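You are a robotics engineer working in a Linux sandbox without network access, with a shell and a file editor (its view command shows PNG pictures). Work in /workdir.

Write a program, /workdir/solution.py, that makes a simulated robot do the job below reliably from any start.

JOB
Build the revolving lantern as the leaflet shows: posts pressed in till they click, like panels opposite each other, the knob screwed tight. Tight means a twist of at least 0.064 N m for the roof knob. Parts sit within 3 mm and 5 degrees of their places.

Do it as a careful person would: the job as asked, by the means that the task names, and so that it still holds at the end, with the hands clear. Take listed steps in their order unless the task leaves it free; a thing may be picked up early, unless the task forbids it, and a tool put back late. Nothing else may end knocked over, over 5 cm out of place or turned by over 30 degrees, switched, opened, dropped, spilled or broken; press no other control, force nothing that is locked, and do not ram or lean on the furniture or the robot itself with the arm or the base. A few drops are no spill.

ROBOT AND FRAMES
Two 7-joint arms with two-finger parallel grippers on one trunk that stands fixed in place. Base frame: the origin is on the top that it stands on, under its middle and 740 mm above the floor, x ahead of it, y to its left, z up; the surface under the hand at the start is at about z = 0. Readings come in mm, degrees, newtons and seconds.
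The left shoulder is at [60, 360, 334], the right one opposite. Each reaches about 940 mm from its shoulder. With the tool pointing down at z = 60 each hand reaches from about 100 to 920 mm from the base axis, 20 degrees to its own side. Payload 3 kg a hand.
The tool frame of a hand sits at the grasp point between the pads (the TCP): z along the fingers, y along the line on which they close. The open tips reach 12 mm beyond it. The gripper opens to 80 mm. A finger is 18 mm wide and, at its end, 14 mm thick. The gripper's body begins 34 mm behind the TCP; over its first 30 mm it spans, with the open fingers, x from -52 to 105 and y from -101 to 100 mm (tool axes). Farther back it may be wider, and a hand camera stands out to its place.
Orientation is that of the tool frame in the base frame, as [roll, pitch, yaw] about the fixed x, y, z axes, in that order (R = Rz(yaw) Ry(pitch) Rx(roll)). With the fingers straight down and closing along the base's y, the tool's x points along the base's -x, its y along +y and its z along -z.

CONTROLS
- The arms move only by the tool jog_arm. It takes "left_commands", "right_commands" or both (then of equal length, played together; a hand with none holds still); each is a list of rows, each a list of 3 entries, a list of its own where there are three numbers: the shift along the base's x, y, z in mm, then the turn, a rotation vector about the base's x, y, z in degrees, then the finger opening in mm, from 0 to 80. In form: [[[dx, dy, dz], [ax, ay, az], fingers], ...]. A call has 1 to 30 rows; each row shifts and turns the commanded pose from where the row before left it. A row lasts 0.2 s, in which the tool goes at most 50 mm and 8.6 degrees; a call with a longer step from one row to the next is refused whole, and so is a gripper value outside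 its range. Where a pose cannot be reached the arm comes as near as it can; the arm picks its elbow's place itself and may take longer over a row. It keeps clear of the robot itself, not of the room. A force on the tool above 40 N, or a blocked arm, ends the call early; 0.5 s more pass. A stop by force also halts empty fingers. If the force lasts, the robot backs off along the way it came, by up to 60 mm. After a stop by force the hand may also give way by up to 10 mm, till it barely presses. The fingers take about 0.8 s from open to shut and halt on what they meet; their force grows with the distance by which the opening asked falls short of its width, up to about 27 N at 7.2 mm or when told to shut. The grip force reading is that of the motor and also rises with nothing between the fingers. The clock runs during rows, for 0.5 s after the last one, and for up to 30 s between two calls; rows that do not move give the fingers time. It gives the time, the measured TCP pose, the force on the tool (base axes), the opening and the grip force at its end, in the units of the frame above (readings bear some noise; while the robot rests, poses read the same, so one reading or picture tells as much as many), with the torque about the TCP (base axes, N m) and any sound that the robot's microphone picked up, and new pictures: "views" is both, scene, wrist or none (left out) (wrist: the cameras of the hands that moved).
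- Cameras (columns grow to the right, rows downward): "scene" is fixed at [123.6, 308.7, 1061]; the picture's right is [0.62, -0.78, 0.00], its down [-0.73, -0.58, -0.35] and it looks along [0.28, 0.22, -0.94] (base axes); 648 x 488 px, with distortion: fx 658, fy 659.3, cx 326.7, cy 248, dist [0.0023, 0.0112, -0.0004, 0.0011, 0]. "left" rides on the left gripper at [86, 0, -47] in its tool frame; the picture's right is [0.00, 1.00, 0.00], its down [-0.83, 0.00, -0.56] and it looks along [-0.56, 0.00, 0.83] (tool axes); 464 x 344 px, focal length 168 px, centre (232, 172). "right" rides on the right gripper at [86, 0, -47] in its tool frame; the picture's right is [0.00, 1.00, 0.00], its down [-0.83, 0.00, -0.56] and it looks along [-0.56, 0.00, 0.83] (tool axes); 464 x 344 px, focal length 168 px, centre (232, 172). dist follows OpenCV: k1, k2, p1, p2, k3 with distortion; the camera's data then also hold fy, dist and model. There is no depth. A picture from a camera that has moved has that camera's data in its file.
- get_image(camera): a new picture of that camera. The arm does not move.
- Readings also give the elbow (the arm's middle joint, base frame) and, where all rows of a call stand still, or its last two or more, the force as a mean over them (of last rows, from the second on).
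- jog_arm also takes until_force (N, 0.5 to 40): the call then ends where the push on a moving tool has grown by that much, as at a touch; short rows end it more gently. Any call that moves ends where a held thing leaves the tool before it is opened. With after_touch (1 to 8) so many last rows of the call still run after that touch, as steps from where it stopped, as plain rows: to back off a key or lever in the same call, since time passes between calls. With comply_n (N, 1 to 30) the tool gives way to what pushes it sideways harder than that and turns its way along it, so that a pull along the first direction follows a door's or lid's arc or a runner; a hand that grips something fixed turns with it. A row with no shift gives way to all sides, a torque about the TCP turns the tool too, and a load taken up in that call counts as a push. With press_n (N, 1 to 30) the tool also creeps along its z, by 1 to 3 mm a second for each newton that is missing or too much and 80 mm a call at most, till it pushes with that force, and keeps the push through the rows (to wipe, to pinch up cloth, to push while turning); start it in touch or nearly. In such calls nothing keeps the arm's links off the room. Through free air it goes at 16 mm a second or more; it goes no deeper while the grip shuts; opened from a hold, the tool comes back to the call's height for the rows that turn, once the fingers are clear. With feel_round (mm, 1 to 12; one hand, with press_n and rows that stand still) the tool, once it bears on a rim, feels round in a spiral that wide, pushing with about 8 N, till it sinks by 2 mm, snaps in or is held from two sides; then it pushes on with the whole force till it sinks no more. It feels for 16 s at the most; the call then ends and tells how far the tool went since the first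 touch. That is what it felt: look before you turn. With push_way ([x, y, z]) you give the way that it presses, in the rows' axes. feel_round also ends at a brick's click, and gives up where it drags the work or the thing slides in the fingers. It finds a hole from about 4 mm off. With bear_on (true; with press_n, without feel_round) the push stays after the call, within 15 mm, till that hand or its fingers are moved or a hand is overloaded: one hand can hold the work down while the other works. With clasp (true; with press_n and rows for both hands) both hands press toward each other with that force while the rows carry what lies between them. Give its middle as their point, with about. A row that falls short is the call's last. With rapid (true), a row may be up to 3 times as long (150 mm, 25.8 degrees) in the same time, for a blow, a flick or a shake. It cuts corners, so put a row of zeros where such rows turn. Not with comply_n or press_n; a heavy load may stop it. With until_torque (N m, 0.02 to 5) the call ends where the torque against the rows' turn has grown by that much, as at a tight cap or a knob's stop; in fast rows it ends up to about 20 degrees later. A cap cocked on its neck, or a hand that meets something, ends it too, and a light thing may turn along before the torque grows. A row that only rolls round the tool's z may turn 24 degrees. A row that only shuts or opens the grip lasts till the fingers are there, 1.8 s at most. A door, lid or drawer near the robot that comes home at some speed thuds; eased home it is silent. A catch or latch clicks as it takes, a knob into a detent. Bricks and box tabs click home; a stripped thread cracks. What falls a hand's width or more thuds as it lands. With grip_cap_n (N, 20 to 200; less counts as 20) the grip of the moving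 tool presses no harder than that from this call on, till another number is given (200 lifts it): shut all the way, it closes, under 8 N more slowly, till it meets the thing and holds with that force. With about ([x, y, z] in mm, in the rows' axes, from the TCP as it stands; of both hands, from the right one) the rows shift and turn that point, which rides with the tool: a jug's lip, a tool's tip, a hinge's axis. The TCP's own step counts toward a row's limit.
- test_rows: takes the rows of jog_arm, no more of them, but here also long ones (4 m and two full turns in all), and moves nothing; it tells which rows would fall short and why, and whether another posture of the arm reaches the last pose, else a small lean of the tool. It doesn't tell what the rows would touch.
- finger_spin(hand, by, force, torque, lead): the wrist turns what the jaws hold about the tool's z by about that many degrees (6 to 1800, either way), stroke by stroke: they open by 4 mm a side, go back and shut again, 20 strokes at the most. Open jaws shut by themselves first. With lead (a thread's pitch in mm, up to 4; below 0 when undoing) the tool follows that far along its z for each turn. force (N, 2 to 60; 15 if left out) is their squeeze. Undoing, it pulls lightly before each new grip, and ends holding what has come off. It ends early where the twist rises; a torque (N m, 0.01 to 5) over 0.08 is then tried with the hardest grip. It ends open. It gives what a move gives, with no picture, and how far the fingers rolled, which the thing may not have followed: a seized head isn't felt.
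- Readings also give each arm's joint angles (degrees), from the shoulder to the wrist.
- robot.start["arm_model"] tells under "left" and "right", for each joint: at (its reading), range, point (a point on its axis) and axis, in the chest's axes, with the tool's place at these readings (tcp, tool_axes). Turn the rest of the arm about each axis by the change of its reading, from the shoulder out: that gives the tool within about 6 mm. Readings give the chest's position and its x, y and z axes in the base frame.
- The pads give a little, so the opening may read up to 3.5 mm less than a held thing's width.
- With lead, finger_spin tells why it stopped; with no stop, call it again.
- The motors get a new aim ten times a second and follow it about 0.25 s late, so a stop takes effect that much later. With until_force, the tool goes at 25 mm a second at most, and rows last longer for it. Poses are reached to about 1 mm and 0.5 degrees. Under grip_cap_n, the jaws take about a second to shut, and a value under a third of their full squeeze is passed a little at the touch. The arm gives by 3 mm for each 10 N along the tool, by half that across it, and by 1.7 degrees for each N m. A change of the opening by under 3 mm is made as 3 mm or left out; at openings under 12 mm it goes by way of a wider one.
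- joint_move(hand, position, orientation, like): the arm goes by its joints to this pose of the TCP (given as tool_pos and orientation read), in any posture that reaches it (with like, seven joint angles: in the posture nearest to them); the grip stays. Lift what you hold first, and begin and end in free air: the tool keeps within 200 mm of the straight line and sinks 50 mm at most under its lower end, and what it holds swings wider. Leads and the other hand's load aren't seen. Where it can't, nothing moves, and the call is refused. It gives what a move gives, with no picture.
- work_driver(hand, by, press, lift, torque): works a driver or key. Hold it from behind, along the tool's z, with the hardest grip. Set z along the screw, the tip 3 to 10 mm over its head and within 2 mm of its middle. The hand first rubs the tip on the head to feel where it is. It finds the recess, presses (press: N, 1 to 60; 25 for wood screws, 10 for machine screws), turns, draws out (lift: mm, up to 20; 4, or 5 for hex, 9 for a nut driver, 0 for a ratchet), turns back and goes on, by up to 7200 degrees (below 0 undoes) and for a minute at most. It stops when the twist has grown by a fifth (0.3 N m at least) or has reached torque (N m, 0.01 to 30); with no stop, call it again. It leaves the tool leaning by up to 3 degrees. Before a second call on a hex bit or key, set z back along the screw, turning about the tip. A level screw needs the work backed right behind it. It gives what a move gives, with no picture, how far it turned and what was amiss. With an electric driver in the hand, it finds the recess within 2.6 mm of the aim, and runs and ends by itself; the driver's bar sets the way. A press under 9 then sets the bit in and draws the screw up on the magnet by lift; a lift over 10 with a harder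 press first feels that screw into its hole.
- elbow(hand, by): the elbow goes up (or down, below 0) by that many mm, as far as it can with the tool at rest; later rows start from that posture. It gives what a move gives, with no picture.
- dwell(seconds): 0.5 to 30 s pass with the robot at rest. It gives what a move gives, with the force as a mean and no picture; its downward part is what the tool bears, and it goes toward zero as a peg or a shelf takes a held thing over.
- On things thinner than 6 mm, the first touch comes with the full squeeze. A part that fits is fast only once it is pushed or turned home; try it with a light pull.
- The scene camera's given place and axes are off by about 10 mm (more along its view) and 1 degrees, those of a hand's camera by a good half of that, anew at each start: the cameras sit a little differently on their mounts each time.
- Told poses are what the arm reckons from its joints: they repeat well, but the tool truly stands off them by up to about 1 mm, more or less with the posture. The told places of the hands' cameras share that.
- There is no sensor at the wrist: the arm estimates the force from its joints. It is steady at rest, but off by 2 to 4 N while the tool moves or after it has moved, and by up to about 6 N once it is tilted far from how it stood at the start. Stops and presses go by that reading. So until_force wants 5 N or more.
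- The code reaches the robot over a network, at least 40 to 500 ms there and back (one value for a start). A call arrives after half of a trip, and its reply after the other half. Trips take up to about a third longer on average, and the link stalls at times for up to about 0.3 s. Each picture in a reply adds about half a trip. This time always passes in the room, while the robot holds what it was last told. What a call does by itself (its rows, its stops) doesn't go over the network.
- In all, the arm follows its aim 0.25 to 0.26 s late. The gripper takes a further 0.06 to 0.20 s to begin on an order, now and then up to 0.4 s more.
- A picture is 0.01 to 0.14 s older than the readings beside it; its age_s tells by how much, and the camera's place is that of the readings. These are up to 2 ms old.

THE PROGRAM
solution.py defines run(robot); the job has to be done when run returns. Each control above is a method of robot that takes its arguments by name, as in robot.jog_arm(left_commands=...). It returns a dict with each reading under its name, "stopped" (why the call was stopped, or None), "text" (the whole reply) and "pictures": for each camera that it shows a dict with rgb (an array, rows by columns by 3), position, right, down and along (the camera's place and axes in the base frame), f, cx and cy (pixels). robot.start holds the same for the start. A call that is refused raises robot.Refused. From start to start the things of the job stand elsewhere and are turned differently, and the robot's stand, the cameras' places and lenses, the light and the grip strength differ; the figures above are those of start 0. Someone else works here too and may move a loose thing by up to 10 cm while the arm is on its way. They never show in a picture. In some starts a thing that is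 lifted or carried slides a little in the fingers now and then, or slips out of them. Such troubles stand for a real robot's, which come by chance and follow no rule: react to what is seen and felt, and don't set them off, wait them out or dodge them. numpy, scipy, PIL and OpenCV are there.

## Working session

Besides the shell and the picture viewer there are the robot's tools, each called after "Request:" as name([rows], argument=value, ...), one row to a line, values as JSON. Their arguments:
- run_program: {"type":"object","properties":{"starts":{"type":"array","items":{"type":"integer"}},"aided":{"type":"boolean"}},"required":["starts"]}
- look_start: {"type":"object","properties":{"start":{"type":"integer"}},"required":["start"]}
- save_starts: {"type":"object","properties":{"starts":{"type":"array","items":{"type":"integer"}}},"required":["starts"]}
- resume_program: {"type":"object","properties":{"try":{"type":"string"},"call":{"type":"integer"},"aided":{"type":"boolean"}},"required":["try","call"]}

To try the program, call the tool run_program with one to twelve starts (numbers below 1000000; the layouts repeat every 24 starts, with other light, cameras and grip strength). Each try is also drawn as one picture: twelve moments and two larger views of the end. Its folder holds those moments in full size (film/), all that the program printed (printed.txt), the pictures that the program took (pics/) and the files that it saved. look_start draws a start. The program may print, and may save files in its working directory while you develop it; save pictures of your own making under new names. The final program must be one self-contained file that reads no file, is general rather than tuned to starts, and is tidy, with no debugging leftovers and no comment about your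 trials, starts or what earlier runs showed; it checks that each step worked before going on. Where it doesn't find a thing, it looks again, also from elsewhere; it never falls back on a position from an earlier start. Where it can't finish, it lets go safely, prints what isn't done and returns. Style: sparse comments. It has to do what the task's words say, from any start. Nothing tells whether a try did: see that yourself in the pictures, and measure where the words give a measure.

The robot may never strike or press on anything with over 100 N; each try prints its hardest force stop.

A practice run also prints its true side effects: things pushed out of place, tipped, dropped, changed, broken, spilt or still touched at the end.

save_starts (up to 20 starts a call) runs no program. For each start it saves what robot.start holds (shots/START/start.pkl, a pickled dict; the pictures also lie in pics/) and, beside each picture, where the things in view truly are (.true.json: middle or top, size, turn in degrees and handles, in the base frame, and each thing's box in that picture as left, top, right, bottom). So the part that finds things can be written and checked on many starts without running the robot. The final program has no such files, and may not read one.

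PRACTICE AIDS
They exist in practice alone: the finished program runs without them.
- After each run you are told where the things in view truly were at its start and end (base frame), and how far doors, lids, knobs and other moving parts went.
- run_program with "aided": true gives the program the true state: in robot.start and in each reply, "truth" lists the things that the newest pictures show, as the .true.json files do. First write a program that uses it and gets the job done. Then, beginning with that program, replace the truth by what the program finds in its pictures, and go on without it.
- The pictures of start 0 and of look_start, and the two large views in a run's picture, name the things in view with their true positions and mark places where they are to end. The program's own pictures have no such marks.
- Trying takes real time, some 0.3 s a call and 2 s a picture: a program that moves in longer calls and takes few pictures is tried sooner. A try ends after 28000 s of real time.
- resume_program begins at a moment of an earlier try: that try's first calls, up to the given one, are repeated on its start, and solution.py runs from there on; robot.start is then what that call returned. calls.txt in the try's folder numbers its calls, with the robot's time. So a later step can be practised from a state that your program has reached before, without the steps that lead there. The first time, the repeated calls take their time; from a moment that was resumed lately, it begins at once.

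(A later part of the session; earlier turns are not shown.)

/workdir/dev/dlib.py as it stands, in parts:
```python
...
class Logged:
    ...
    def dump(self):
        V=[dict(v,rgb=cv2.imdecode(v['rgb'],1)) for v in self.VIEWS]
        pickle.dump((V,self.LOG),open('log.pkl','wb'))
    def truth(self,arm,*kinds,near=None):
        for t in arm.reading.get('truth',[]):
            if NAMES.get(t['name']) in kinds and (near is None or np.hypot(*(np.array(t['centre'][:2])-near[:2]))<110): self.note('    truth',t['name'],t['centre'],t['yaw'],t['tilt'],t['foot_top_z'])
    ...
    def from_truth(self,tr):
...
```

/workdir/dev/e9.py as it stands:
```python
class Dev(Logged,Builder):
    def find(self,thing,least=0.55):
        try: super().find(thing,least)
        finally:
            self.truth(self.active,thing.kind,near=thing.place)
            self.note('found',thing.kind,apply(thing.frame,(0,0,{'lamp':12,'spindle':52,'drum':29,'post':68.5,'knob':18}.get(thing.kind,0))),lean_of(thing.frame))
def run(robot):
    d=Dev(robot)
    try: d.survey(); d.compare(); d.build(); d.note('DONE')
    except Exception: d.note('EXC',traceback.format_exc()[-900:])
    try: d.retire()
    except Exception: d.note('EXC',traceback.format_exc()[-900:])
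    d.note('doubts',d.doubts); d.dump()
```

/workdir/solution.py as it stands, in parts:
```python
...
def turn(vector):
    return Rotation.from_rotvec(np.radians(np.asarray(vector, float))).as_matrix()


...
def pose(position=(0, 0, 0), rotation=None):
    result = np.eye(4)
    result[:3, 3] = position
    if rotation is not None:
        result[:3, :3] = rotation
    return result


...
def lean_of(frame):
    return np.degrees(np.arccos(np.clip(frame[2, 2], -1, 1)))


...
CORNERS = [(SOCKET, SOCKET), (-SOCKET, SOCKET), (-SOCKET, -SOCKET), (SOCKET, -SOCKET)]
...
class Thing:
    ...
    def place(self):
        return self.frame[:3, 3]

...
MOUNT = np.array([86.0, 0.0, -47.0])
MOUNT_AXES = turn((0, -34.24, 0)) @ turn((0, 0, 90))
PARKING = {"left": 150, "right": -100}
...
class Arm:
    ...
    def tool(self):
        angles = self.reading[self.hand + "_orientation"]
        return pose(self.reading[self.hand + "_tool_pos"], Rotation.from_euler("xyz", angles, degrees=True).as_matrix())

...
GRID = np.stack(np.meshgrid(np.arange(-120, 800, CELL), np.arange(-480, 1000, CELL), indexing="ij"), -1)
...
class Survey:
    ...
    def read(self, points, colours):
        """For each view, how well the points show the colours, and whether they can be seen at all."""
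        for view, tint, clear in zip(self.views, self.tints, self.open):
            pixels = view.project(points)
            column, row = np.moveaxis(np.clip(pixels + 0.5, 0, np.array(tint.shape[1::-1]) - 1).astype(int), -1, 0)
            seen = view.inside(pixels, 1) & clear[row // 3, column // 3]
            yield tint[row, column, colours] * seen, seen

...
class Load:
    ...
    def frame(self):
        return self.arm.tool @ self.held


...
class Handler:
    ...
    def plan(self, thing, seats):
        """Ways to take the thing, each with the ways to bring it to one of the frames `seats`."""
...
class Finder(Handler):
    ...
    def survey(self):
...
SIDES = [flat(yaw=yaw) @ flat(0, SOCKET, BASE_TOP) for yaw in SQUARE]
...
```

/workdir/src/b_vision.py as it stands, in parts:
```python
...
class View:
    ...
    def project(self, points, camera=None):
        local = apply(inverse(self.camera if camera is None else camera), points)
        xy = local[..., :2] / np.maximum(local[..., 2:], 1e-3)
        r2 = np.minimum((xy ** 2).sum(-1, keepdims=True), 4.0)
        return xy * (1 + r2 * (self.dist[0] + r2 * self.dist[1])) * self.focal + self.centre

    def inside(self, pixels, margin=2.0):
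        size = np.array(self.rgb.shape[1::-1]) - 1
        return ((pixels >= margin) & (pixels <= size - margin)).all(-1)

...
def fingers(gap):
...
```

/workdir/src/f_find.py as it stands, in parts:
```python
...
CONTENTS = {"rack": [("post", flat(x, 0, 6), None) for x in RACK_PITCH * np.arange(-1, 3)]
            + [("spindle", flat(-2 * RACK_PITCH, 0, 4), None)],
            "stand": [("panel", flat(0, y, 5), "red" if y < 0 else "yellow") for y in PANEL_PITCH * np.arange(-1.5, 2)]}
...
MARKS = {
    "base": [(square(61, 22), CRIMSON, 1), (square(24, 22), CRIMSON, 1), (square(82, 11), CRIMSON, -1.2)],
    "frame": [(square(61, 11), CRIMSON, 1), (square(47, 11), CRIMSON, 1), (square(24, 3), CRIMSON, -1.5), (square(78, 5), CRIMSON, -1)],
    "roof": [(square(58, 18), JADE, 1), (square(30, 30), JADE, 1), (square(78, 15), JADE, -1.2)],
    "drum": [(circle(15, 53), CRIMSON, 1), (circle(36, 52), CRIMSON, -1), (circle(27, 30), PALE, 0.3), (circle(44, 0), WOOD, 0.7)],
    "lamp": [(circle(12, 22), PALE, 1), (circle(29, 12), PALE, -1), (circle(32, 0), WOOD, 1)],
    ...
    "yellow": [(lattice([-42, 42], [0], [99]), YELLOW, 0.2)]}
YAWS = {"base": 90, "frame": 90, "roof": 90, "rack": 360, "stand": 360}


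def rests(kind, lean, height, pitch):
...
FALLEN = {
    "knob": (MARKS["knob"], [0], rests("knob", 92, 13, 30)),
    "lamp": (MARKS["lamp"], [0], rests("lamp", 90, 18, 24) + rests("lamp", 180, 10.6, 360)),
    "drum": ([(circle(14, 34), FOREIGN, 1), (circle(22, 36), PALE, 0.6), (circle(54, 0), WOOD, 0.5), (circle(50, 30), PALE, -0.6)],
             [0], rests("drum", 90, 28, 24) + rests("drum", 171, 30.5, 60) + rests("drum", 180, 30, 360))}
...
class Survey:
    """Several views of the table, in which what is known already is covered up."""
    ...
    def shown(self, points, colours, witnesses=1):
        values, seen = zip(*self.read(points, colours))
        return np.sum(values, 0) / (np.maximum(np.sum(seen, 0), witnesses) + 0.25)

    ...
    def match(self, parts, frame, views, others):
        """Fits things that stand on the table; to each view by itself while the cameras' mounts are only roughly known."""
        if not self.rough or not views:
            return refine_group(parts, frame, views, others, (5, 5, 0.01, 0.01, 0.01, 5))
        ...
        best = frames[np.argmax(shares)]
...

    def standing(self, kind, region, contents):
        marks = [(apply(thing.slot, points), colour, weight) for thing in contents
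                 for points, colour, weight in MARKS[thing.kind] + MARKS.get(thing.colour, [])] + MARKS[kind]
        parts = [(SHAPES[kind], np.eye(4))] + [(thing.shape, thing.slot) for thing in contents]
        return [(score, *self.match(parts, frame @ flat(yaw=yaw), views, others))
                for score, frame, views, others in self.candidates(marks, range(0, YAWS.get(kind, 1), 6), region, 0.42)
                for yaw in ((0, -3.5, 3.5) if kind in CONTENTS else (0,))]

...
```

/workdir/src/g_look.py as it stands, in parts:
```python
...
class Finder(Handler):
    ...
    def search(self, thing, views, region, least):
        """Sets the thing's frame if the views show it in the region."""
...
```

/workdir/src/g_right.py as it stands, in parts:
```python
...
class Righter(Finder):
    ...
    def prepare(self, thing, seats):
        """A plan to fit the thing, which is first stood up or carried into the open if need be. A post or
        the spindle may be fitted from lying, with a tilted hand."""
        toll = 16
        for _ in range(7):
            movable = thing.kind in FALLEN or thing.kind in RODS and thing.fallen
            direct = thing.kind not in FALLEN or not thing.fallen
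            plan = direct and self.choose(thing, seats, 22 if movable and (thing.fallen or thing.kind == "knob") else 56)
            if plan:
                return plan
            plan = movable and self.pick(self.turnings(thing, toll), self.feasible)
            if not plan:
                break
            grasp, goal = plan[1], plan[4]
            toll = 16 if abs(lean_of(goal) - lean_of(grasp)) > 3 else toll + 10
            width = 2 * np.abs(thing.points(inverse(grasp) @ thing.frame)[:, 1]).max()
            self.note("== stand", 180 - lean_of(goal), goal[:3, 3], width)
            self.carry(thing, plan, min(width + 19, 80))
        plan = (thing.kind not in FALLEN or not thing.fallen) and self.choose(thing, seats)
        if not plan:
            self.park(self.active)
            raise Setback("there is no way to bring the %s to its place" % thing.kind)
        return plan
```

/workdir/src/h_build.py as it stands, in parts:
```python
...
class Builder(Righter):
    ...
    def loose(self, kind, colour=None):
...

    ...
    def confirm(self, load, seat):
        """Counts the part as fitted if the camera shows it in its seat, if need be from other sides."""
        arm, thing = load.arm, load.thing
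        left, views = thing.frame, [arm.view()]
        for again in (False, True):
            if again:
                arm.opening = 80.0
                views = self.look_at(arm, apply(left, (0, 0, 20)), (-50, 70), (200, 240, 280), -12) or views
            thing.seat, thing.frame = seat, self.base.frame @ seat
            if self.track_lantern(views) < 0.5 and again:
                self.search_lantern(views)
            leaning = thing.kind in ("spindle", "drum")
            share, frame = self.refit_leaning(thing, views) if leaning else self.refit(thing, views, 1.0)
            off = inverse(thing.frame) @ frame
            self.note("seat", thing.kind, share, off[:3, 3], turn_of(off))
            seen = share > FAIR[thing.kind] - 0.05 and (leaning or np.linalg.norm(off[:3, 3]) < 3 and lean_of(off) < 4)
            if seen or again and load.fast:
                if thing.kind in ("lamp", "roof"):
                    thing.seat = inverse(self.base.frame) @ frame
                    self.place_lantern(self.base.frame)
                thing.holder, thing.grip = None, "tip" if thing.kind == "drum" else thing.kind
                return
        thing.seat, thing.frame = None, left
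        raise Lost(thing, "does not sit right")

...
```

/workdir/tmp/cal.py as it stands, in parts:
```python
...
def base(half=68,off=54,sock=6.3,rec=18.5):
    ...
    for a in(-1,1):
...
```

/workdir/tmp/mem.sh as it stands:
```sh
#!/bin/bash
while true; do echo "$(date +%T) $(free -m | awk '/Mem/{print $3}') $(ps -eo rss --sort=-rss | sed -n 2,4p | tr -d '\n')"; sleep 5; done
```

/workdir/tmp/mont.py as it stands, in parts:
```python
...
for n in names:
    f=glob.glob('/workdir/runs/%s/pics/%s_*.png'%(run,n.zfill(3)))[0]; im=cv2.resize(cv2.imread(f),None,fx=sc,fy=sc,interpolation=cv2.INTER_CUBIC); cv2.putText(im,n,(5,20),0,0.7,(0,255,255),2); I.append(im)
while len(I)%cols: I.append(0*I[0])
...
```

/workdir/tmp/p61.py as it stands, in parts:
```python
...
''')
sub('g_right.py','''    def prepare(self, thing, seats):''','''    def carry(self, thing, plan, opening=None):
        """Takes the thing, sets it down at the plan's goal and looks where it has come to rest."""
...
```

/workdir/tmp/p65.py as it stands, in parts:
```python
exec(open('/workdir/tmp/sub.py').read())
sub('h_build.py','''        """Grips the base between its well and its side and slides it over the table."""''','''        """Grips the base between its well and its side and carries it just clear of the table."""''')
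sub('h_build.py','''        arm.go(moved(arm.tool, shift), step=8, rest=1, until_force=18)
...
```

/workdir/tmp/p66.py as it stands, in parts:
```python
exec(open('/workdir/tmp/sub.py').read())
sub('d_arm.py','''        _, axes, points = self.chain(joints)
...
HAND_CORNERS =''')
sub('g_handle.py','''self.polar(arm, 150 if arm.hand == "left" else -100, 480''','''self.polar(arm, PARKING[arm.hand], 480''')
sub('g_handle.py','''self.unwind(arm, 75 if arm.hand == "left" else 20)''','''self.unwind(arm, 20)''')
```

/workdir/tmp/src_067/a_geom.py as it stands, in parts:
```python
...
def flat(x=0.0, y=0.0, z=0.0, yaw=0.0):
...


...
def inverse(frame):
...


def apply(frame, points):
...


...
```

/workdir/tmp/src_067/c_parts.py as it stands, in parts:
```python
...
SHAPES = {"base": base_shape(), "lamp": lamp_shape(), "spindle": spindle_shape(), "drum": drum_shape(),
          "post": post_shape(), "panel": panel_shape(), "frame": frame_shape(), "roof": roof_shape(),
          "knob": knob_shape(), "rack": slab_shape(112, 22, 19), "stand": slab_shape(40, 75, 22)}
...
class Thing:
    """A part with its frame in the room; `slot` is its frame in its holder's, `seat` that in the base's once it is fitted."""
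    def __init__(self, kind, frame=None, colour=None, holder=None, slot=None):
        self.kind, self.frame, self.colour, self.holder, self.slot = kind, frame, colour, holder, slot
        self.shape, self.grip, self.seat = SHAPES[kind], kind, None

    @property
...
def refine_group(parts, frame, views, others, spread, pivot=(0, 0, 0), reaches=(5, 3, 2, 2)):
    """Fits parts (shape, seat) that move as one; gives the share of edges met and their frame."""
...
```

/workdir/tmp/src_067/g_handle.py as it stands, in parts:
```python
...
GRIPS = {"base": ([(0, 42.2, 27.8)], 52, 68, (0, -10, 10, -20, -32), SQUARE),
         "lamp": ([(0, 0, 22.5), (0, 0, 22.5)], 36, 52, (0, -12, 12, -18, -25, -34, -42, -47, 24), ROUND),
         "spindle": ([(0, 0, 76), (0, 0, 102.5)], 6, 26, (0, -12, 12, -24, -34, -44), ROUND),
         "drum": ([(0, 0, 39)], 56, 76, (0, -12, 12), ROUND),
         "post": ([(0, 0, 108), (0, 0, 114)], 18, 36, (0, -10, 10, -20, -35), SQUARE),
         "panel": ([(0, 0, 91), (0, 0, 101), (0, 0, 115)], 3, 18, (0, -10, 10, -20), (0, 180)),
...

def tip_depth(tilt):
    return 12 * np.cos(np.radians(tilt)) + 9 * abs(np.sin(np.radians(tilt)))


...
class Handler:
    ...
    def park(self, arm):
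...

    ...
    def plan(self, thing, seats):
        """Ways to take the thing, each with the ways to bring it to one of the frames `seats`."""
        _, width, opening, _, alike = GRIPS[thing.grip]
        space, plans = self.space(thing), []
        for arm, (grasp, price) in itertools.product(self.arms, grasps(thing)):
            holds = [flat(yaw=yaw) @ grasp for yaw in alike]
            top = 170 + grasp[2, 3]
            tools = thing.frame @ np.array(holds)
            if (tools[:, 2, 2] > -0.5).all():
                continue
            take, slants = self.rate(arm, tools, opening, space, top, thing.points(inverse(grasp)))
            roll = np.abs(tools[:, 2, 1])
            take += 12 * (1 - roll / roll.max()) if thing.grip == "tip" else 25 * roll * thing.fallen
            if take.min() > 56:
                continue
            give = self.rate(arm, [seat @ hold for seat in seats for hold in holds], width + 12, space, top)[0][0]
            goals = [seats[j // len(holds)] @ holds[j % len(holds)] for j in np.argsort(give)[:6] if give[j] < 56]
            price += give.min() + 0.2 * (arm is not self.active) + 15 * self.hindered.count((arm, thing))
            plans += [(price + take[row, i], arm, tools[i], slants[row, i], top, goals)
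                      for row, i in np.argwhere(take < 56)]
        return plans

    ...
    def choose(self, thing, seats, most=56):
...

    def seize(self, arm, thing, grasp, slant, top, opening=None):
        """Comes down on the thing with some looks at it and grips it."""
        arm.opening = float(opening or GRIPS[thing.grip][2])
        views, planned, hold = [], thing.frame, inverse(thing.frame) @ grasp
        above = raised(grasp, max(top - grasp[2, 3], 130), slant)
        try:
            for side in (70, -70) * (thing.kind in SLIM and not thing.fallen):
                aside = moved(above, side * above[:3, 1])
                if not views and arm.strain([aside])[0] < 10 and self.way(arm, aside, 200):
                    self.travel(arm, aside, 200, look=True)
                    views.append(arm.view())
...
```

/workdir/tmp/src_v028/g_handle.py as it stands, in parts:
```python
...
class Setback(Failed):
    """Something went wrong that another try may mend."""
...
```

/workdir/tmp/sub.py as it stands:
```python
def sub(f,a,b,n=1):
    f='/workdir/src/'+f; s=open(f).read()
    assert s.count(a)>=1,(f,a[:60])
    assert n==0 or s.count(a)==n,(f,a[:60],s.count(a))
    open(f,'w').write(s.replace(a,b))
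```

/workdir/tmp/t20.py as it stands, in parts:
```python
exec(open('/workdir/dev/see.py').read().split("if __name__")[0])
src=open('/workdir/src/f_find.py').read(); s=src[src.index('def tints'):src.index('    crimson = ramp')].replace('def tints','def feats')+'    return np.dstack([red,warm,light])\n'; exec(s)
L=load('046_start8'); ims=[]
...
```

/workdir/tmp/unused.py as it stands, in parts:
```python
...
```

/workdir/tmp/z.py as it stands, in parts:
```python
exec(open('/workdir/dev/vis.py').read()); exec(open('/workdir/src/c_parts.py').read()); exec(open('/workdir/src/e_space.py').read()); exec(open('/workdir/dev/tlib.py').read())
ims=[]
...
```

```bash
cd /workdir && cat > tmp/rep.py <<'E'
import pickle,sys,glob,json,re,os,cv2,numpy as np
def load(src):
    G={}; exec(open(src).read(),G); return G
def view(G,run,name,gap,lens=None):
    f=glob.glob('/workdir/runs/%s/pics/%s_*.png'%(run,str(name).zfill(3)))[0]; hand=f[:-4].split('_')[-1]
    p=json.load(open(f[:-3]+'json')); p['rgb']=cv2.imread(f)[...,::-1]
    v=G['View'](p,hand,np.eye(4),gap); ax=v.told[:3,:3]@G['MOUNT_AXES'].T
    v.tool=G['pose'](v.told[:3,3]-ax@G['MOUNT'],ax)
    if lens is not None: v.camera=v.told@G['nudge'](lens[hand])
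    return v
def surveyor(G,run,quiet=False):
    k=int(run.split('start')[1])%24
    class R: start=pickle.load(open('/workdir/shots/%d/start.pkl'%k,'rb'))
    names=[os.path.basename(f) for f in sorted(glob.glob('/workdir/runs/%s/pics/*.png'%run)) if not os.path.basename(f).startswith('000')]
    class D(G['Dev']):
        def note(s,*w,**k):
            if not quiet: print(*w)
        def use(s,arm): s.active=arm
        def overlook(s,hand,*a):
            n=names.pop(0); assert hand in n,(hand,n); s.active=s.arms[G['HANDS'].index(hand)]
            v=view(G,run,n[:3],0,{a.hand:a.lens for a in s.arms}); s.seen.append(v); return v
        def look_at(s,arm,*a):
            V=[]
            while len(V)<3 and arm.hand in names[0]: V.append(view(G,run,names.pop(0)[:3],80,{a.hand:a.lens for a in s.arms}))
            s.close+=V; return V
    d=D(R); d.seen=[]; d.close=[]
    for a in d.arms: a.go=lambda *x,**k:True
    return d
E
./mk e9 && cp solution.py tmp/e9.py && cp tmp/fin_067.py solution.py && cat > tmp/t40.py <<'E'
exec(open('/workdir/tmp/rep.py').read())
G=load('tmp/e9.py'); d=surveyor(G,sys.argv[1]); d.survey()
for t in d.things: print(t.kind,t.colour,t.place.round(1),round(G['yaw_of'](t.frame)))
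E
time python3 tmp/t40.py 067_start115
```

```text
stock base [[0.92, 0.97, 0.0]]
stock frame [[0.92, 0.96, 0.0]]
stock roof [[0.87, 0.89, 0.0]]
stock rack [[0.69, 0.75, 0.0], [0.69, 0.74, 0.0]]
stock stand [[0.62, 0.84, 0.0], [0.62, 0.83, 0.0]]
stock drum [[0.7, 0.64, 0.0], [0.5, 0.24, 0.0]]
stock lamp [[0.83, 0.96, 0.0], [0.73, 0.42, 0.0]]
stock knob [[0.88, 0.73, 0.0], [0.88, 0.58, 92.0]]
lens left [-1.48  6.2  -6.21  0.02 -0.52  0.27  2.17  3.66 -0.03] 0.9837954008166774
lens right [ 2.28  3.47  6.6   0.06 -0.26  0.56  1.   -0.4  -0.52] 0.9737827715355806
survey
stock base [[0.93, 0.89, 0.0]]
stock frame [[0.94, 0.59, 0.0]]
stock roof [[0.9, 0.28, 0.0]]
stock rack [[0.67, 0.59, 0.0], [0.67, 0.59, 0.0]]
stock stand [[0.61, 0.71, 0.0], [0.61, 0.71, 0.0]]
stock drum [[0.74, 0.46, 0.0]]
stock lamp [[0.82, 0.46, 0.0], [0.73, 0.31, 0.0]]
stock knob [[0.86, 0.72, 91.99], [0.86, 0.7, 91.99]]
align [-1.55  6.68 -6.19  0.1  -0.48  0.43  1.83  3.14  6.51 -0.02 -0.04  0.09 -0.53  0.17  0.45 -0.35  0.7  -0.14  0.1   0.06 -0.29]
stock base [[0.92, 0.95, 0.0]]
stock frame [[0.94, 0.96, 0.0]]
stock roof [[0.9, 0.9, 0.0]]
stock rack [[0.66, 0.61, 0.0], [0.66, 0.61, 0.0]]
stock stand [[0.61, 0.73, 0.0], [0.61, 0.72, 0.0]]
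stock drum [[0.74, 0.6, 0.0]]
stock lamp [[0.83, 0.84, 0.0], [0.7, 0.35, 0.0]]
stock knob [[0.87, 0.88, 91.99], [0.87, 0.87, 91.99]]
align [-1.55  6.68 -6.19  0.1  -0.48  0.43  1.83  3.14  6.51 -0.02 -0.04  0.09  0.    0.    0.    0.3  -0.06 -0.04  0.04 -0.01  0.02]
base None [231.4 200.8   0. ] 17
frame None [283.9 382.4  -0. ] 1
roof None [441.4 462.4  -0. ] 84
rack None [362.1 582.9  -0. ] 179
post None [407.1 582.    6. ] 179
post None [362.1 582.9   6. ] 179
post None [317.1 583.7   6. ] 179
post None [272.1 584.6   6. ] 179
spindle None [452.1 581.2   4. ] 179
stand None [305.6 698.6  -0. ] -94
panel red [245.7 702.3   5. ] -94
panel red [285.7 699.8   5. ] -94
panel yellow [365.5 694.8   5. ] -94
panel yellow [325.6 697.3   5. ] -94
drum None [441.5 222.7  -0. ] 0
lamp None [111.7 571.5   0. ] 0
knob None [151.1 516.2  13.4] 24
real	0m47.558s
user	0m51.465s
sys	0m0.337s
```

```bash
cd /workdir && cat > tmp/t41.py <<'E'
exec(open('/workdir/tmp/rep.py').read())
from multiprocessing import Pool
G=load('tmp/e9.py'); globals().update({k:v for k,v in G.items() if not k.startswith('__') and k not in('view','load')})
def job(run):
    k=int(run.split('start')[1])%24
    class R: start=pickle.load(open('/workdir/shots/%d/start.pkl'%k,'rb'))
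    d=Dev(R); d.note=lambda *a,**k:None
    if run.startswith('067'):
        d=surveyor(G,run,True); d.survey(); views=d.seen; tr=pickle.load(open('runs/066_start91/truth.pkl','rb'))
    else:
        V,L=pickle.load(open('runs/%s/log.pkl'%run,'rb'))
        n=int(re.search(r'#(\d+) survey',open('runs/%s/notes.txt'%run).read())[1]); views=[]
        for e in L[n]:
            v=View.__new__(View); v.__dict__=dict(V[e[0]]); v.rgb=v.rgb.astype(np.float32); v.fingers=fingers(v.gap); views.append(v)
        tr=pickle.load(open('runs/%s/truth.pkl'%run,'rb'))
    d.from_truth(tr)
    pickle.dump(([dict(v.__dict__,rgb=v.rgb.astype(np.uint8),fingers=None) for v in views],tr,k),open('tmp/sv/%s.pkl'%run,'wb'))
    return run
def safe(r):
    try: return job(r)
    except Exception as e: return r+repr(e)[:80]
os.makedirs('tmp/sv',exist_ok=True)
runs=['067_start115']+[p.split('/')[1] for p in sorted(glob.glob('runs/06[0-46]*/log.pkl'))]
with Pool(2) as p: print(p.map(safe,runs,1))
E
time python3 tmp/t41.py
```

```text
['067_start115', '060_start48', '060_start53', '060_start59', '060_start60', '060_start62', '060_start64', '060_start65', '060_start67', '061_start48', '061_start55', '061_start56', '061_start60', '061_start62', '061_start63', '061_start67', '061_start70', '063_start48', '063_start55', '063_start56', '063_start60', '063_start62', '063_start63', '063_start67', '063_start70', '064_start72', '064_start73', '064_start74', '064_start75', '064_start76', '064_start77', '064_start78', '064_start79', '064_start80', '064_start81', '064_start82', '064_start83', '066_start103', '066_start104', '066_start84', '066_start85', '066_start87', '066_start88', '066_start89', '066_start91', '066_start94', '066_start96', '066_start99']
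real	0m51.436s
user	0m56.882s
sys	0m3.489s
```

```bash
cd /workdir && cat > tmp/t42.py <<'E'
exec(open('/workdir/tmp/rep.py').read())
from multiprocessing import Pool
G=load('tmp/e9.py'); globals().update({k:v for k,v in G.items() if not k.startswith('__') and k not in('view','load')})
def get(f):
    V,tr,k=pickle.load(open(f,'rb'))
    class R: start=pickle.load(open('/workdir/shots/%d/start.pkl'%k,'rb'))
    d=Dev(R); d.note=lambda *a,**k:None; views=[]
    for e in V:
        v=View.__new__(View); v.__dict__=dict(e); v.rgb=v.rgb.astype(np.float32); v.fingers=fingers(v.gap); views.append(v)
    d.from_truth(tr); return d,views
def job(f):
    d,views=get(f); rack=[t for t in d.things if t.kind=='rack'][0]; sp=d.loose('spindle')[0]
    F=rack.frame
    if apply(inverse(F),sp.place)[0]>0: F=F@flat(yaw=180)
    known=[d.body]+[(t.shape,t.frame) for t in d.things if t.kind in('base','frame','roof')]
    S=Survey(views,known); C=[Thing(p,None,c,None,s) for p,s,c in CONTENTS['rack']]
    parts=[(SHAPES['rack'],np.eye(4))]+[(t.shape,t.slot) for t in C]; vs=[v for v in views if v.inside(v.project(F[:3,3]),8)]
    marks = [(apply(thing.slot, points), colour, weight) for thing in C for points, colour, weight in MARKS[thing.kind]] + MARKS['rack']
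    points = np.vstack([p for p, _, _ in marks]); colours, weights = np.array([(c, w / len(p)) for p, c, w in marks for _ in p]).T
    out=[]
    for yaw in (0,180):
        s,fr=S.match(parts,F@flat(yaw=yaw),vs,known)
        score=S.shown(apply(fr,points),colours.astype(int))@(weights/weights[weights>0].sum())
        ends=[refine_group([parts[k]],fr,vs,known+[(a,fr@b) for j,(a,b) in enumerate(parts) if j!=k],(1,1,.01,.01,.01,.3),reaches=(2,2))[0] for k in (4,5)]
        out.append((score,s,*ends))
    return f[7:-4],len(vs),np.array(out)
if __name__=='__main__':
  with Pool(2) as p:
    for n,k,o in p.map(job,sorted(glob.glob('tmp/sv/*.pkl'))): print(n,k,o[0].round(2),(o[0]-o[1]).round(2))
E
time python3 tmp/t42.py
```

```text
060_start48 2 [0.69 0.83 0.8  0.9 ] [0.06 0.18 0.62 0.33]
060_start53 5 [0.65 0.81 0.84 0.88] [0.02 0.29 0.63 0.7 ]
060_start59 5 [0.72 0.76 0.71 0.91] [0.06 0.21 0.57 0.81]
060_start60 5 [0.67 0.76 0.7  0.9 ] [0.06 0.12 0.49 0.53]
060_start62 4 [0.72 0.73 0.72 0.94] [0.06 0.17 0.61 0.44]
060_start64 5 [0.68 0.77 0.78 0.89] [0.07 0.22 0.6  0.56]
060_start65 5 [0.7  0.8  0.78 0.9 ] [0.06 0.17 0.59 0.65]
060_start67 4 [0.68 0.75 0.7  0.9 ] [0.06 0.13 0.45 0.57]
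061_start48 2 [0.7  0.83 0.8  0.87] [0.07 0.18 0.58 0.32]
061_start55 5 [0.71 0.74 0.8  0.84] [0.06 0.24 0.61 0.49]
061_start56 5 [0.66 0.75 0.76 0.88] [0.06 0.17 0.62 0.46]
061_start60 5 [0.7  0.75 0.57 0.91] [0.07 0.12 0.35 0.52]
061_start62 4 [0.72 0.74 0.72 0.88] [0.06 0.17 0.6  0.43]
061_start63 5 [0.71 0.77 0.7  0.84] [0.06 0.13 0.47 0.45]
061_start67 3 [0.68 0.74 0.69 0.82] [0.06 0.12 0.41 0.49]
061_start70 4 [0.72 0.73 0.66 0.81] [0.05 0.13 0.49 0.56]
063_start48 2 [0.69 0.82 0.81 0.84] [0.07 0.19 0.62 0.3 ]
063_start55 5 [0.7  0.75 0.78 0.9 ] [0.07 0.24 0.59 0.59]
063_start56 5 [0.66 0.76 0.76 0.78] [0.07 0.16 0.63 0.41]
063_start60 5 [0.66 0.75 0.62 0.91] [0.05 0.11 0.4  0.53]
063_start62 4 [0.73 0.73 0.71 0.94] [0.07 0.17 0.58 0.59]
063_start63 5 [0.73 0.77 0.74 0.85] [0.07 0.16 0.51 0.44]
063_start67 3 [0.67 0.74 0.72 0.88] [0.05 0.12 0.44 0.56]
063_start70 4 [0.72 0.76 0.7  0.89] [0.06 0.13 0.52 0.63]
064_start72 2 [0.72 0.81 0.83 0.85] [0.07 0.17 0.6  0.33]
064_start73 5 [0.68 0.8  0.77 0.92] [0.05 0.17 0.6  0.63]
064_start74 5 [0.72 0.77 0.77 0.87] [0.07 0.17 0.62 0.6 ]
064_start75 5 [0.72 0.71 0.68 0.87] [0.06 0.15 0.52 0.64]
064_start76 5 [0.65 0.8  0.83 0.88] [0.06 0.16 0.62 0.66]
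064_start77 5 [0.65 0.8  0.83 0.87] [-0.    0.34  0.64  0.6 ]
064_start78 4 [0.71 0.74 0.71 0.83] [0.06 0.16 0.58 0.55]
064_start79 5 [0.68 0.72 0.76 0.83] [0.05 0.16 0.53 0.66]
064_start80 5 [0.65 0.67 0.64 0.86] [0.07 0.15 0.49 0.61]
064_start81 5 [0.64 0.8  0.79 0.91] [0.06 0.18 0.58 0.57]
064_start82 4 [0.72 0.79 0.8  0.91] [0.06 0.19 0.64 0.72]
064_start83 4 [0.72 0.76 0.75 0.93] [0.06 0.17 0.58 0.63]
066_start103 5 [0.69 0.8  0.82 0.92] [0.06 0.16 0.62 0.56]
066_start104 5 [0.72 0.8  0.78 0.91] [0.05 0.16 0.62 0.49]
066_start84 4 [0.71 0.72 0.68 0.94] [0.05 0.13 0.51 0.6 ]
066_start85 5 [0.66 0.76 0.71 0.9 ] [0.08 0.16 0.55 0.54]
066_start87 5 [0.72 0.81 0.6  0.89] [0.06 0.17 0.42 0.55]
066_start88 5 [0.72 0.8  0.81 0.87] [0.06 0.22 0.64 0.58]
066_start89 5 [0.69 0.79 0.81 0.92] [0.05 0.2  0.61 0.6 ]
066_start91 4 [0.7  0.76 0.75 0.9 ] [0.06 0.15 0.55 0.57]
066_start94 4 [0.71 0.79 0.77 0.82] [0.06 0.14 0.57 0.47]
066_start96 2 [0.71 0.73 0.67 0.82] [0.07 0.16 0.5  0.3 ]
066_start99 5 [0.74 0.71 0.71 0.86] [0.07 0.15 0.53 0.6 ]
067_start115 3 [0.69 0.74 0.7  0.86] [0.07 0.13 0.45 0.65]
real	1m2.189s
user	1m58.224s
sys	0m0.808s
```

```bash
cd /workdir && python3 - <<'E'
exec(open('/workdir/tmp/sub.py').read())
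sub('f_find.py','''for yaw in ((0, -3.5, 3.5) if kind in CONTENTS else (0,))]''','''for yaw in TWISTS.get(kind, [0])]''')
sub('f_find.py','''YAWS = {"base": 90, "frame": 90, "roof": 90, "rack": 360, "stand": 360}
''','''YAWS = {"base": 90, "frame": 90, "roof": 90, "rack": 360, "stand": 360}
TWISTS = {"rack": [0, -3.5, 3.5, 180, 176.5, 183.5], "stand": [0, -3.5, 3.5]}
''')
E
./mk e9 && cp solution.py tmp/e9.py && cp tmp/fin_067.py solution.py
cat > tmp/t43.py <<'E'
exec(open('/workdir/tmp/rep.py').read())
G=load('tmp/e9.py'); globals().update({k:v for k,v in G.items() if not k.startswith('__') and k not in('view','load')})
run='067_start109'
if os.path.exists('tmp/s109.pkl'):
    d=surveyor(G,run,True); S=pickle.load(open('tmp/s109.pkl','rb'))
    d.things=[Thing(k,f,c,None,s) for k,f,c,s in S['T']]; d.base=d.things[0]; d.clutter=S['c']; d.table=S['t']
    for a,l in zip(d.arms,S['l']): a.lens=l
else:
    d=surveyor(G,run,True); d.survey()
    pickle.dump(dict(T=[(t.kind,t.frame,t.colour,t.slot) for t in d.things],c=d.clutter,t=d.table,l=[a.lens for a in d.arms]),open('tmp/s109.pkl','wb'))
for t in d.things:
    if t.slot is not None: t.holder=[u for u in d.things if u.kind==('stand' if t.kind=='panel' else 'rack')][0]
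def put(t,s): t.seat=s; t.holder=None; t.frame=d.base.frame@s
put(d.loose('lamp')[0],flat(z=14)); put(d.loose('spindle')[0],flat(z=20)); put(d.loose('drum')[0],flat(z=58))
for c in CORNERS: put(d.loose('post')[0],flat(*c,9))
lens={a.hand:a.lens for a in d.arms}
V=[view(G,run,n,80,lens) for n in (755,759,763)]
best=None
sides=sorted(range(4),key=lambda k:0)
# which sides hold red
v=view(G,run,730,13,lens)
k0=int(np.argmin([np.linalg.norm((d.base.frame@s)[:2,3]-v.tool[:2,3]) for s in SIDES]))
put(d.loose('panel','red')[0],SIDES[k0]); put(d.loose('panel','red')[0],SIDES[k0-2])
seats=[d.base.frame@SIDES[k0-1],d.base.frame@SIDES[k0-3]]
Y=sorted(d.loose('panel','yellow'),key=lambda t:-t.place[0]); t=Y[0]; d.active=d.arms[0]
print([round(min([p[0] for p in d.plan(y,seats)]+[99]),1) for y in Y])
d.note=lambda *w,**k:print(*w)
d.search(t,V,d.table&(np.linalg.norm(GRID-t.place[:2],axis=2)<220),0.55)
print(t.frame.round(2),lean_of(t.frame),apply(t.frame,(0,0,54)))
print([round(min([p[0] for p in d.plan(y,seats)]+[99]),1) for y in Y])
if __name__=='__main__' and len(sys.argv)>1: exec(open(sys.argv[1]).read())
E
time python3 tmp/t43.py
```

```text
[np.float64(4.1), np.float64(4.1)]
refit panel [-3.42 -2.5   0.1   0.12 -2.95  0.14] 0.7110263858629872
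search panel [[0.72, 0.89, 174.65], [0.62, 0.89, 5.34], [0.72, 0.73, 89.8], [0.75, 0.71, 2.95]] [494.65 393.43 113.66]
[[ -0.18  -0.98  -0.09 504.6 ]
 [  0.98  -0.18  -0.01 394.92]
 [ -0.    -0.09   1.     6.13]
 [  0.     0.     0.     1.  ]] 5.346974268764209 [499.63 394.17  59.9 ]
[99, 99]
real	1m23.072s
user	1m28.588s
sys	0m0.278s
```

```bash
cd /workdir && python3 - <<'E'
exec(open('/workdir/tmp/sub.py').read())
sub('c_parts.py','''        self.shape, self.grip, self.seat = SHAPES[kind], kind, None
''','''        self.shape, self.grip, self.seat, self.cramped = SHAPES[kind], kind, None, False
''')
sub('g_handle.py','''def tip_depth(tilt):''','''def opening_for(thing):
    _, width, opening, _, _ = GRIPS[thing.grip]
    return width + 9 if thing.cramped else opening


def tip_depth(tilt):''')
sub('g_handle.py','''        _, width, opening, _, alike = GRIPS[thing.grip]
        space, plans = self.space(thing), []''','''        _, width, _, _, alike = GRIPS[thing.grip]
        space, opening, plans = self.space(thing), opening_for(thing), []''')
sub('g_handle.py','float(opening or GRIPS[thing.grip][2])','float(opening or opening_for(thing))',n=0)
sub('g_right.py','''        plan = (thing.kind not in FALLEN or not thing.fallen) and self.choose(thing, seats)
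        if not plan:
            self.park(self.active)
            raise Setback("there is no way to bring the %s to its place" % thing.kind)
        return plan''','''        for thing.cramped in (False, True) * (thing.kind not in FALLEN or not thing.fallen):
            plan = self.choose(thing, seats)
            if plan:
                return plan
        thing.cramped = False
        self.park(self.active)
        raise Setback("there is no way to bring the %s to its place" % thing.kind)''')
E
grep -h "^LOST" runs/0[4-6]*/notes.txt | sed 's/ M\[[^]]*\]//; s/ F\[[^]]*\]//; s/  */ /g' | cut -c1-130 | sort | uniq | awk '{print}' | head -90
```

```text
LOST drum l t313 [ 423. -130.9 159.6] gap 50.9/0 stopped in row 4 (left hand): the held thing left the tool; the commanded pose is
LOST drum l t367 [429.4 -99. 116.8] gap 50.9/0 heard: thud | stopped in row 3 (left hand): the held thing left the tool; the comma
LOST drum l t410 [ 420. -131.1 196.1] gap 51.3/0 heard: thud | stopped in row 6 (left hand): the held thing left the tool; the com
LOST drum l t460 [ 341.4 -132.6 213. ] gap 51.0/0 heard: thud | stopped in row 12 (left hand): the held thing left the tool; the c
LOST drum l t771 [506.1 -92.3 26.8] gap 50.9/0 
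LOST drum l t815 [508. -96. 26.2] gap 50.9/0 
LOST drum l t859 [ 509.5 -100.1 26.7] gap 50.9/0 
LOST drum l t903 [ 511.8 -104.3 26.7] gap 50.9/0 
LOST drum l t947 [ 511.4 -109.8 27.4] gap 50.9/0 
LOST drum r t200 [508.3 39.4 208.8] gap 50.0/0 heard: thud | stopped in row 26 (right hand): the held thing left the tool; the com
LOST drum r t709 [ 430.4 -116.6 190. ] gap 50.9/0 heard: thud | stopped in row 5 (right hand): the held thing left the tool; the c
LOST frame l t945 [269.9 496.3 17. ] gap 0.0/24 
LOST frame r t861 [215.5 180.3 144.6] gap 0.0/16 stopped in row 5 (right hand): the held thing left the tool; the commanded pose i
LOST knob l t1031 [198.6 724.3 40.2] gap 0.0/32 
LOST knob l t1052 [335.9 112. 190.3] gap 0.0/23 heard: thud | stopped in row 13 (left hand): the held thing left the tool; the com
LOST knob l t1069 [436.5 24.9 40.4] gap 14.4/44 
LOST knob l t1097 [302.2 -8.3 217.6] gap 0.0/27 heard: thud | stopped in row 10 (left hand): the held thing left the tool; the com
LOST knob l t1124 [410.2 435.7 41.1] gap 13.6/42 stopped in row 5 (left hand): the held thing left the tool; the commanded pose is
LOST knob l t1134 [306.7 2.7 47.9] gap 0.0/27 stopped in row 5 (left hand): the held thing left the tool; the commanded pose is no
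LOST knob l t1180 [164.9 431.3 20.4] gap 0.0/17 
LOST knob r t1160 [395.2 109.5 189.6] gap 0.0/30 heard: thud | stopped in row 28 (right hand): the held thing left the tool; the c
LOST knob r t1302 [278.6 167.2 136.2] gap 0.0/30 stopped in row 4 (right hand): the held thing left the tool; the commanded pose i
LOST lamp r t179 [149.5 244.1 50.3] gap 0.0/33 stopped in row 5 (right hand): the held thing left the tool; the commanded pose is 
LOST panel l t1058 [522.3 262.7 136.6] gap 0.0/30 stopped in row 6 (left hand): the held thing left the tool; the commanded pose i
LOST panel l t652 [349. 673.5 146.2] gap 0.0/32 stopped in row 6 (left hand): the held thing left the tool; the commanded pose is 
LOST panel l t764 [560.3 272.5 149.4] gap 0.0/28 stopped in row 7 (left hand): the held thing left the tool; the commanded pose is
LOST panel l t802 [501.6 445.2 279.6] gap 0.0/32 heard: thud | stopped in row 8 (left hand): the held thing left the tool; the com
LOST panel r t624 [363.5 346.2 137.2] gap 0.0/28 stopped in row 5 (right hand): the held thing left the tool; the commanded pose i
LOST post l t422 [348.5 479.3 163.8] gap 6.8/35 
LOST post l t505 [447.7 260.2 163.9] gap 6.4/28 
LOST post l t560 [450.2 191. 277.9] gap 0.0/26 heard: thud | stopped in row 17 (left hand): the held thing left the tool; the comm
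LOST post l t611 [445.2 204.5 150.3] gap 6.7/28 stopped in row 5 (left hand): the force on the tool changed by as much as was aske
LOST roof l t820 [420.6 395.1 219.9] gap 0.0/32 heard: thud | stopped in row 6 (left hand): the held thing left the tool; the comm
LOST roof l t823 [424.2 136.1 197.1] gap 0.0/18 stopped in row 5 (left hand): the held thing left the tool; the commanded pose is 
LOST roof l t899 [446.8 39.2 81.7] gap 4.4/28 stopped in row 5 (left hand): the held thing left the tool; the commanded pose is no
```

```bash
cd /workdir && python3 - <<'E'
exec(open('/workdir/tmp/sub.py').read())
sub('g_right.py','''        for thing.cramped in (False, True) * (thing.kind not in FALLEN or not thing.fallen):
            plan = self.choose(thing, seats)
            if plan:
                return plan
        thing.cramped = False
        self.park(self.active)
''','''        for cramped in (False, True) if thing.kind not in FALLEN or not thing.fallen else ():
            thing.cramped = cramped
            plan = self.choose(thing, seats)
            if plan:
                return plan
        self.park(self.active)
''')
sub('g_right.py','''        toll = 16
        for _ in range(7):''','''        toll, thing.cramped = 16, False
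        for _ in range(7):''')
sub('h_build.py','''                thing.holder, thing.grip = None, "tip" if thing.kind == "drum" else thing.kind''','''                thing.holder, thing.cramped, thing.grip = None, False, "tip" if thing.kind == "drum" else thing.kind''')
sub('g_handle.py','''def opening_for(thing):
''','''def opening_for(thing):
    """The opening to come with: a narrow one where a neighbour stands too close for the usual one."""
''')
E
./mk e9 && cp solution.py tmp/e9.py && cp tmp/fin_067.py solution.py
cat > tmp/t44.py <<'E'
F0=t.holder.frame@t.slot; G0=Y[1].frame
sgn=np.sign(apply(inverse(F0),Y[1].place)[1]); s2=np.sign(apply(inverse(G0),F0[:3,3])[1])
for a,b in ((5.3,0),(6.5,0),(8,0),(5.3,5.3),(5.3,2)):
    t.frame=F0@pose((0,0,1),turn((-sgn*a,0,0))); Y[1].frame=G0@pose((0,0,0),turn((-s2*b,0,0))); out=[]
    for c in (False,True):
        for y in Y:
            y.cramped=c; P=d.plan(y,seats); m=min(P,key=lambda p:p[0]) if P else None
            out.append('%.1f z%.0f'%(m[0],m[2][2,3]) if P else '--')
    print(a,b,out)
E
time python3 tmp/t43.py tmp/t44.py
```

```text
[np.float64(4.1), np.float64(4.1)]
refit panel [-3.42 -2.5   0.1   0.12 -2.95  0.14] 0.7110263858629872
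search panel [[0.72, 0.89, 174.65], [0.62, 0.89, 5.34], [0.72, 0.73, 89.8], [0.75, 0.71, 2.95]] [494.65 393.43 113.66]
[[ -0.18  -0.98  -0.09 504.6 ]
 [  0.98  -0.18  -0.01 394.92]
 [ -0.    -0.09   1.     6.13]
 [  0.     0.     0.     1.  ]] 5.346974268764209 [499.63 394.17  59.9 ]
[99, 99]
5.3 0 ['10.6 z107', '10.6 z106', '10.6 z107', '10.6 z106']
6.5 0 ['--', '--', '10.6 z106', '10.6 z106']
8 0 ['--', '--', '--', '--']
5.3 5.3 ['--', '--', '--', '--']
5.3 2 ['--', '--', '21.0 z121', '20.2 z120']
real	0m19.289s
user	0m20.309s
sys	0m0.156s
```

```bash
cd /workdir && python3 - <<'E'
exec(open('/workdir/tmp/sub.py').read())
sub('g_handle.py','''        space, opening, plans = self.space(thing), opening_for(thing), []''','''        space, plans = self.space(thing), []
        opening = opening_for(thing) - 10 * thing.cramped  # gives up the safety margin round the fingers''')
E
./mk e9 && cp solution.py tmp/e9.py && cp tmp/fin_067.py solution.py;  python3 tmp/t43.py tmp/t44.py | tail -5; grep -l "t802 \[501.6" runs/*/notes.txt
```

```text
5.3 0 ['10.6 z107', '10.6 z106', '4.1 z107', '4.1 z106']
6.5 0 ['--', '--', '5.6 z106', '5.6 z106']
8 0 ['--', '--', '5.6 z106', '10.6 z106']
5.3 5.3 ['--', '--', '--', '--']
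5.3 2 ['--', '--', '5.6 z107', '5.6 z106']
runs/046_start15/notes.txt
```

```bash
cd /workdir && ./fin && python3 tmp/unused.py solution.py && cp solution.py tmp/fin_068.py && rm -rf tmp/src_068 && cp -r src tmp/src_068 && python3 - <<'E'
import subprocess
subprocess.Popen('timeout 3600 tmp/mem.sh > tmp/mem.txt 2>&1',shell=True,start_new_session=True,stdin=subprocess.DEVNULL,stdout=subprocess.DEVNULL,stderr=subprocess.DEVNULL)
E
sleep 6; cat tmp/mem.txt
```

```text
2322 lines
unused def run
attrs set()
04:03:12 391 1704815612 4172
04:03:17 376 1705615612 4180
```

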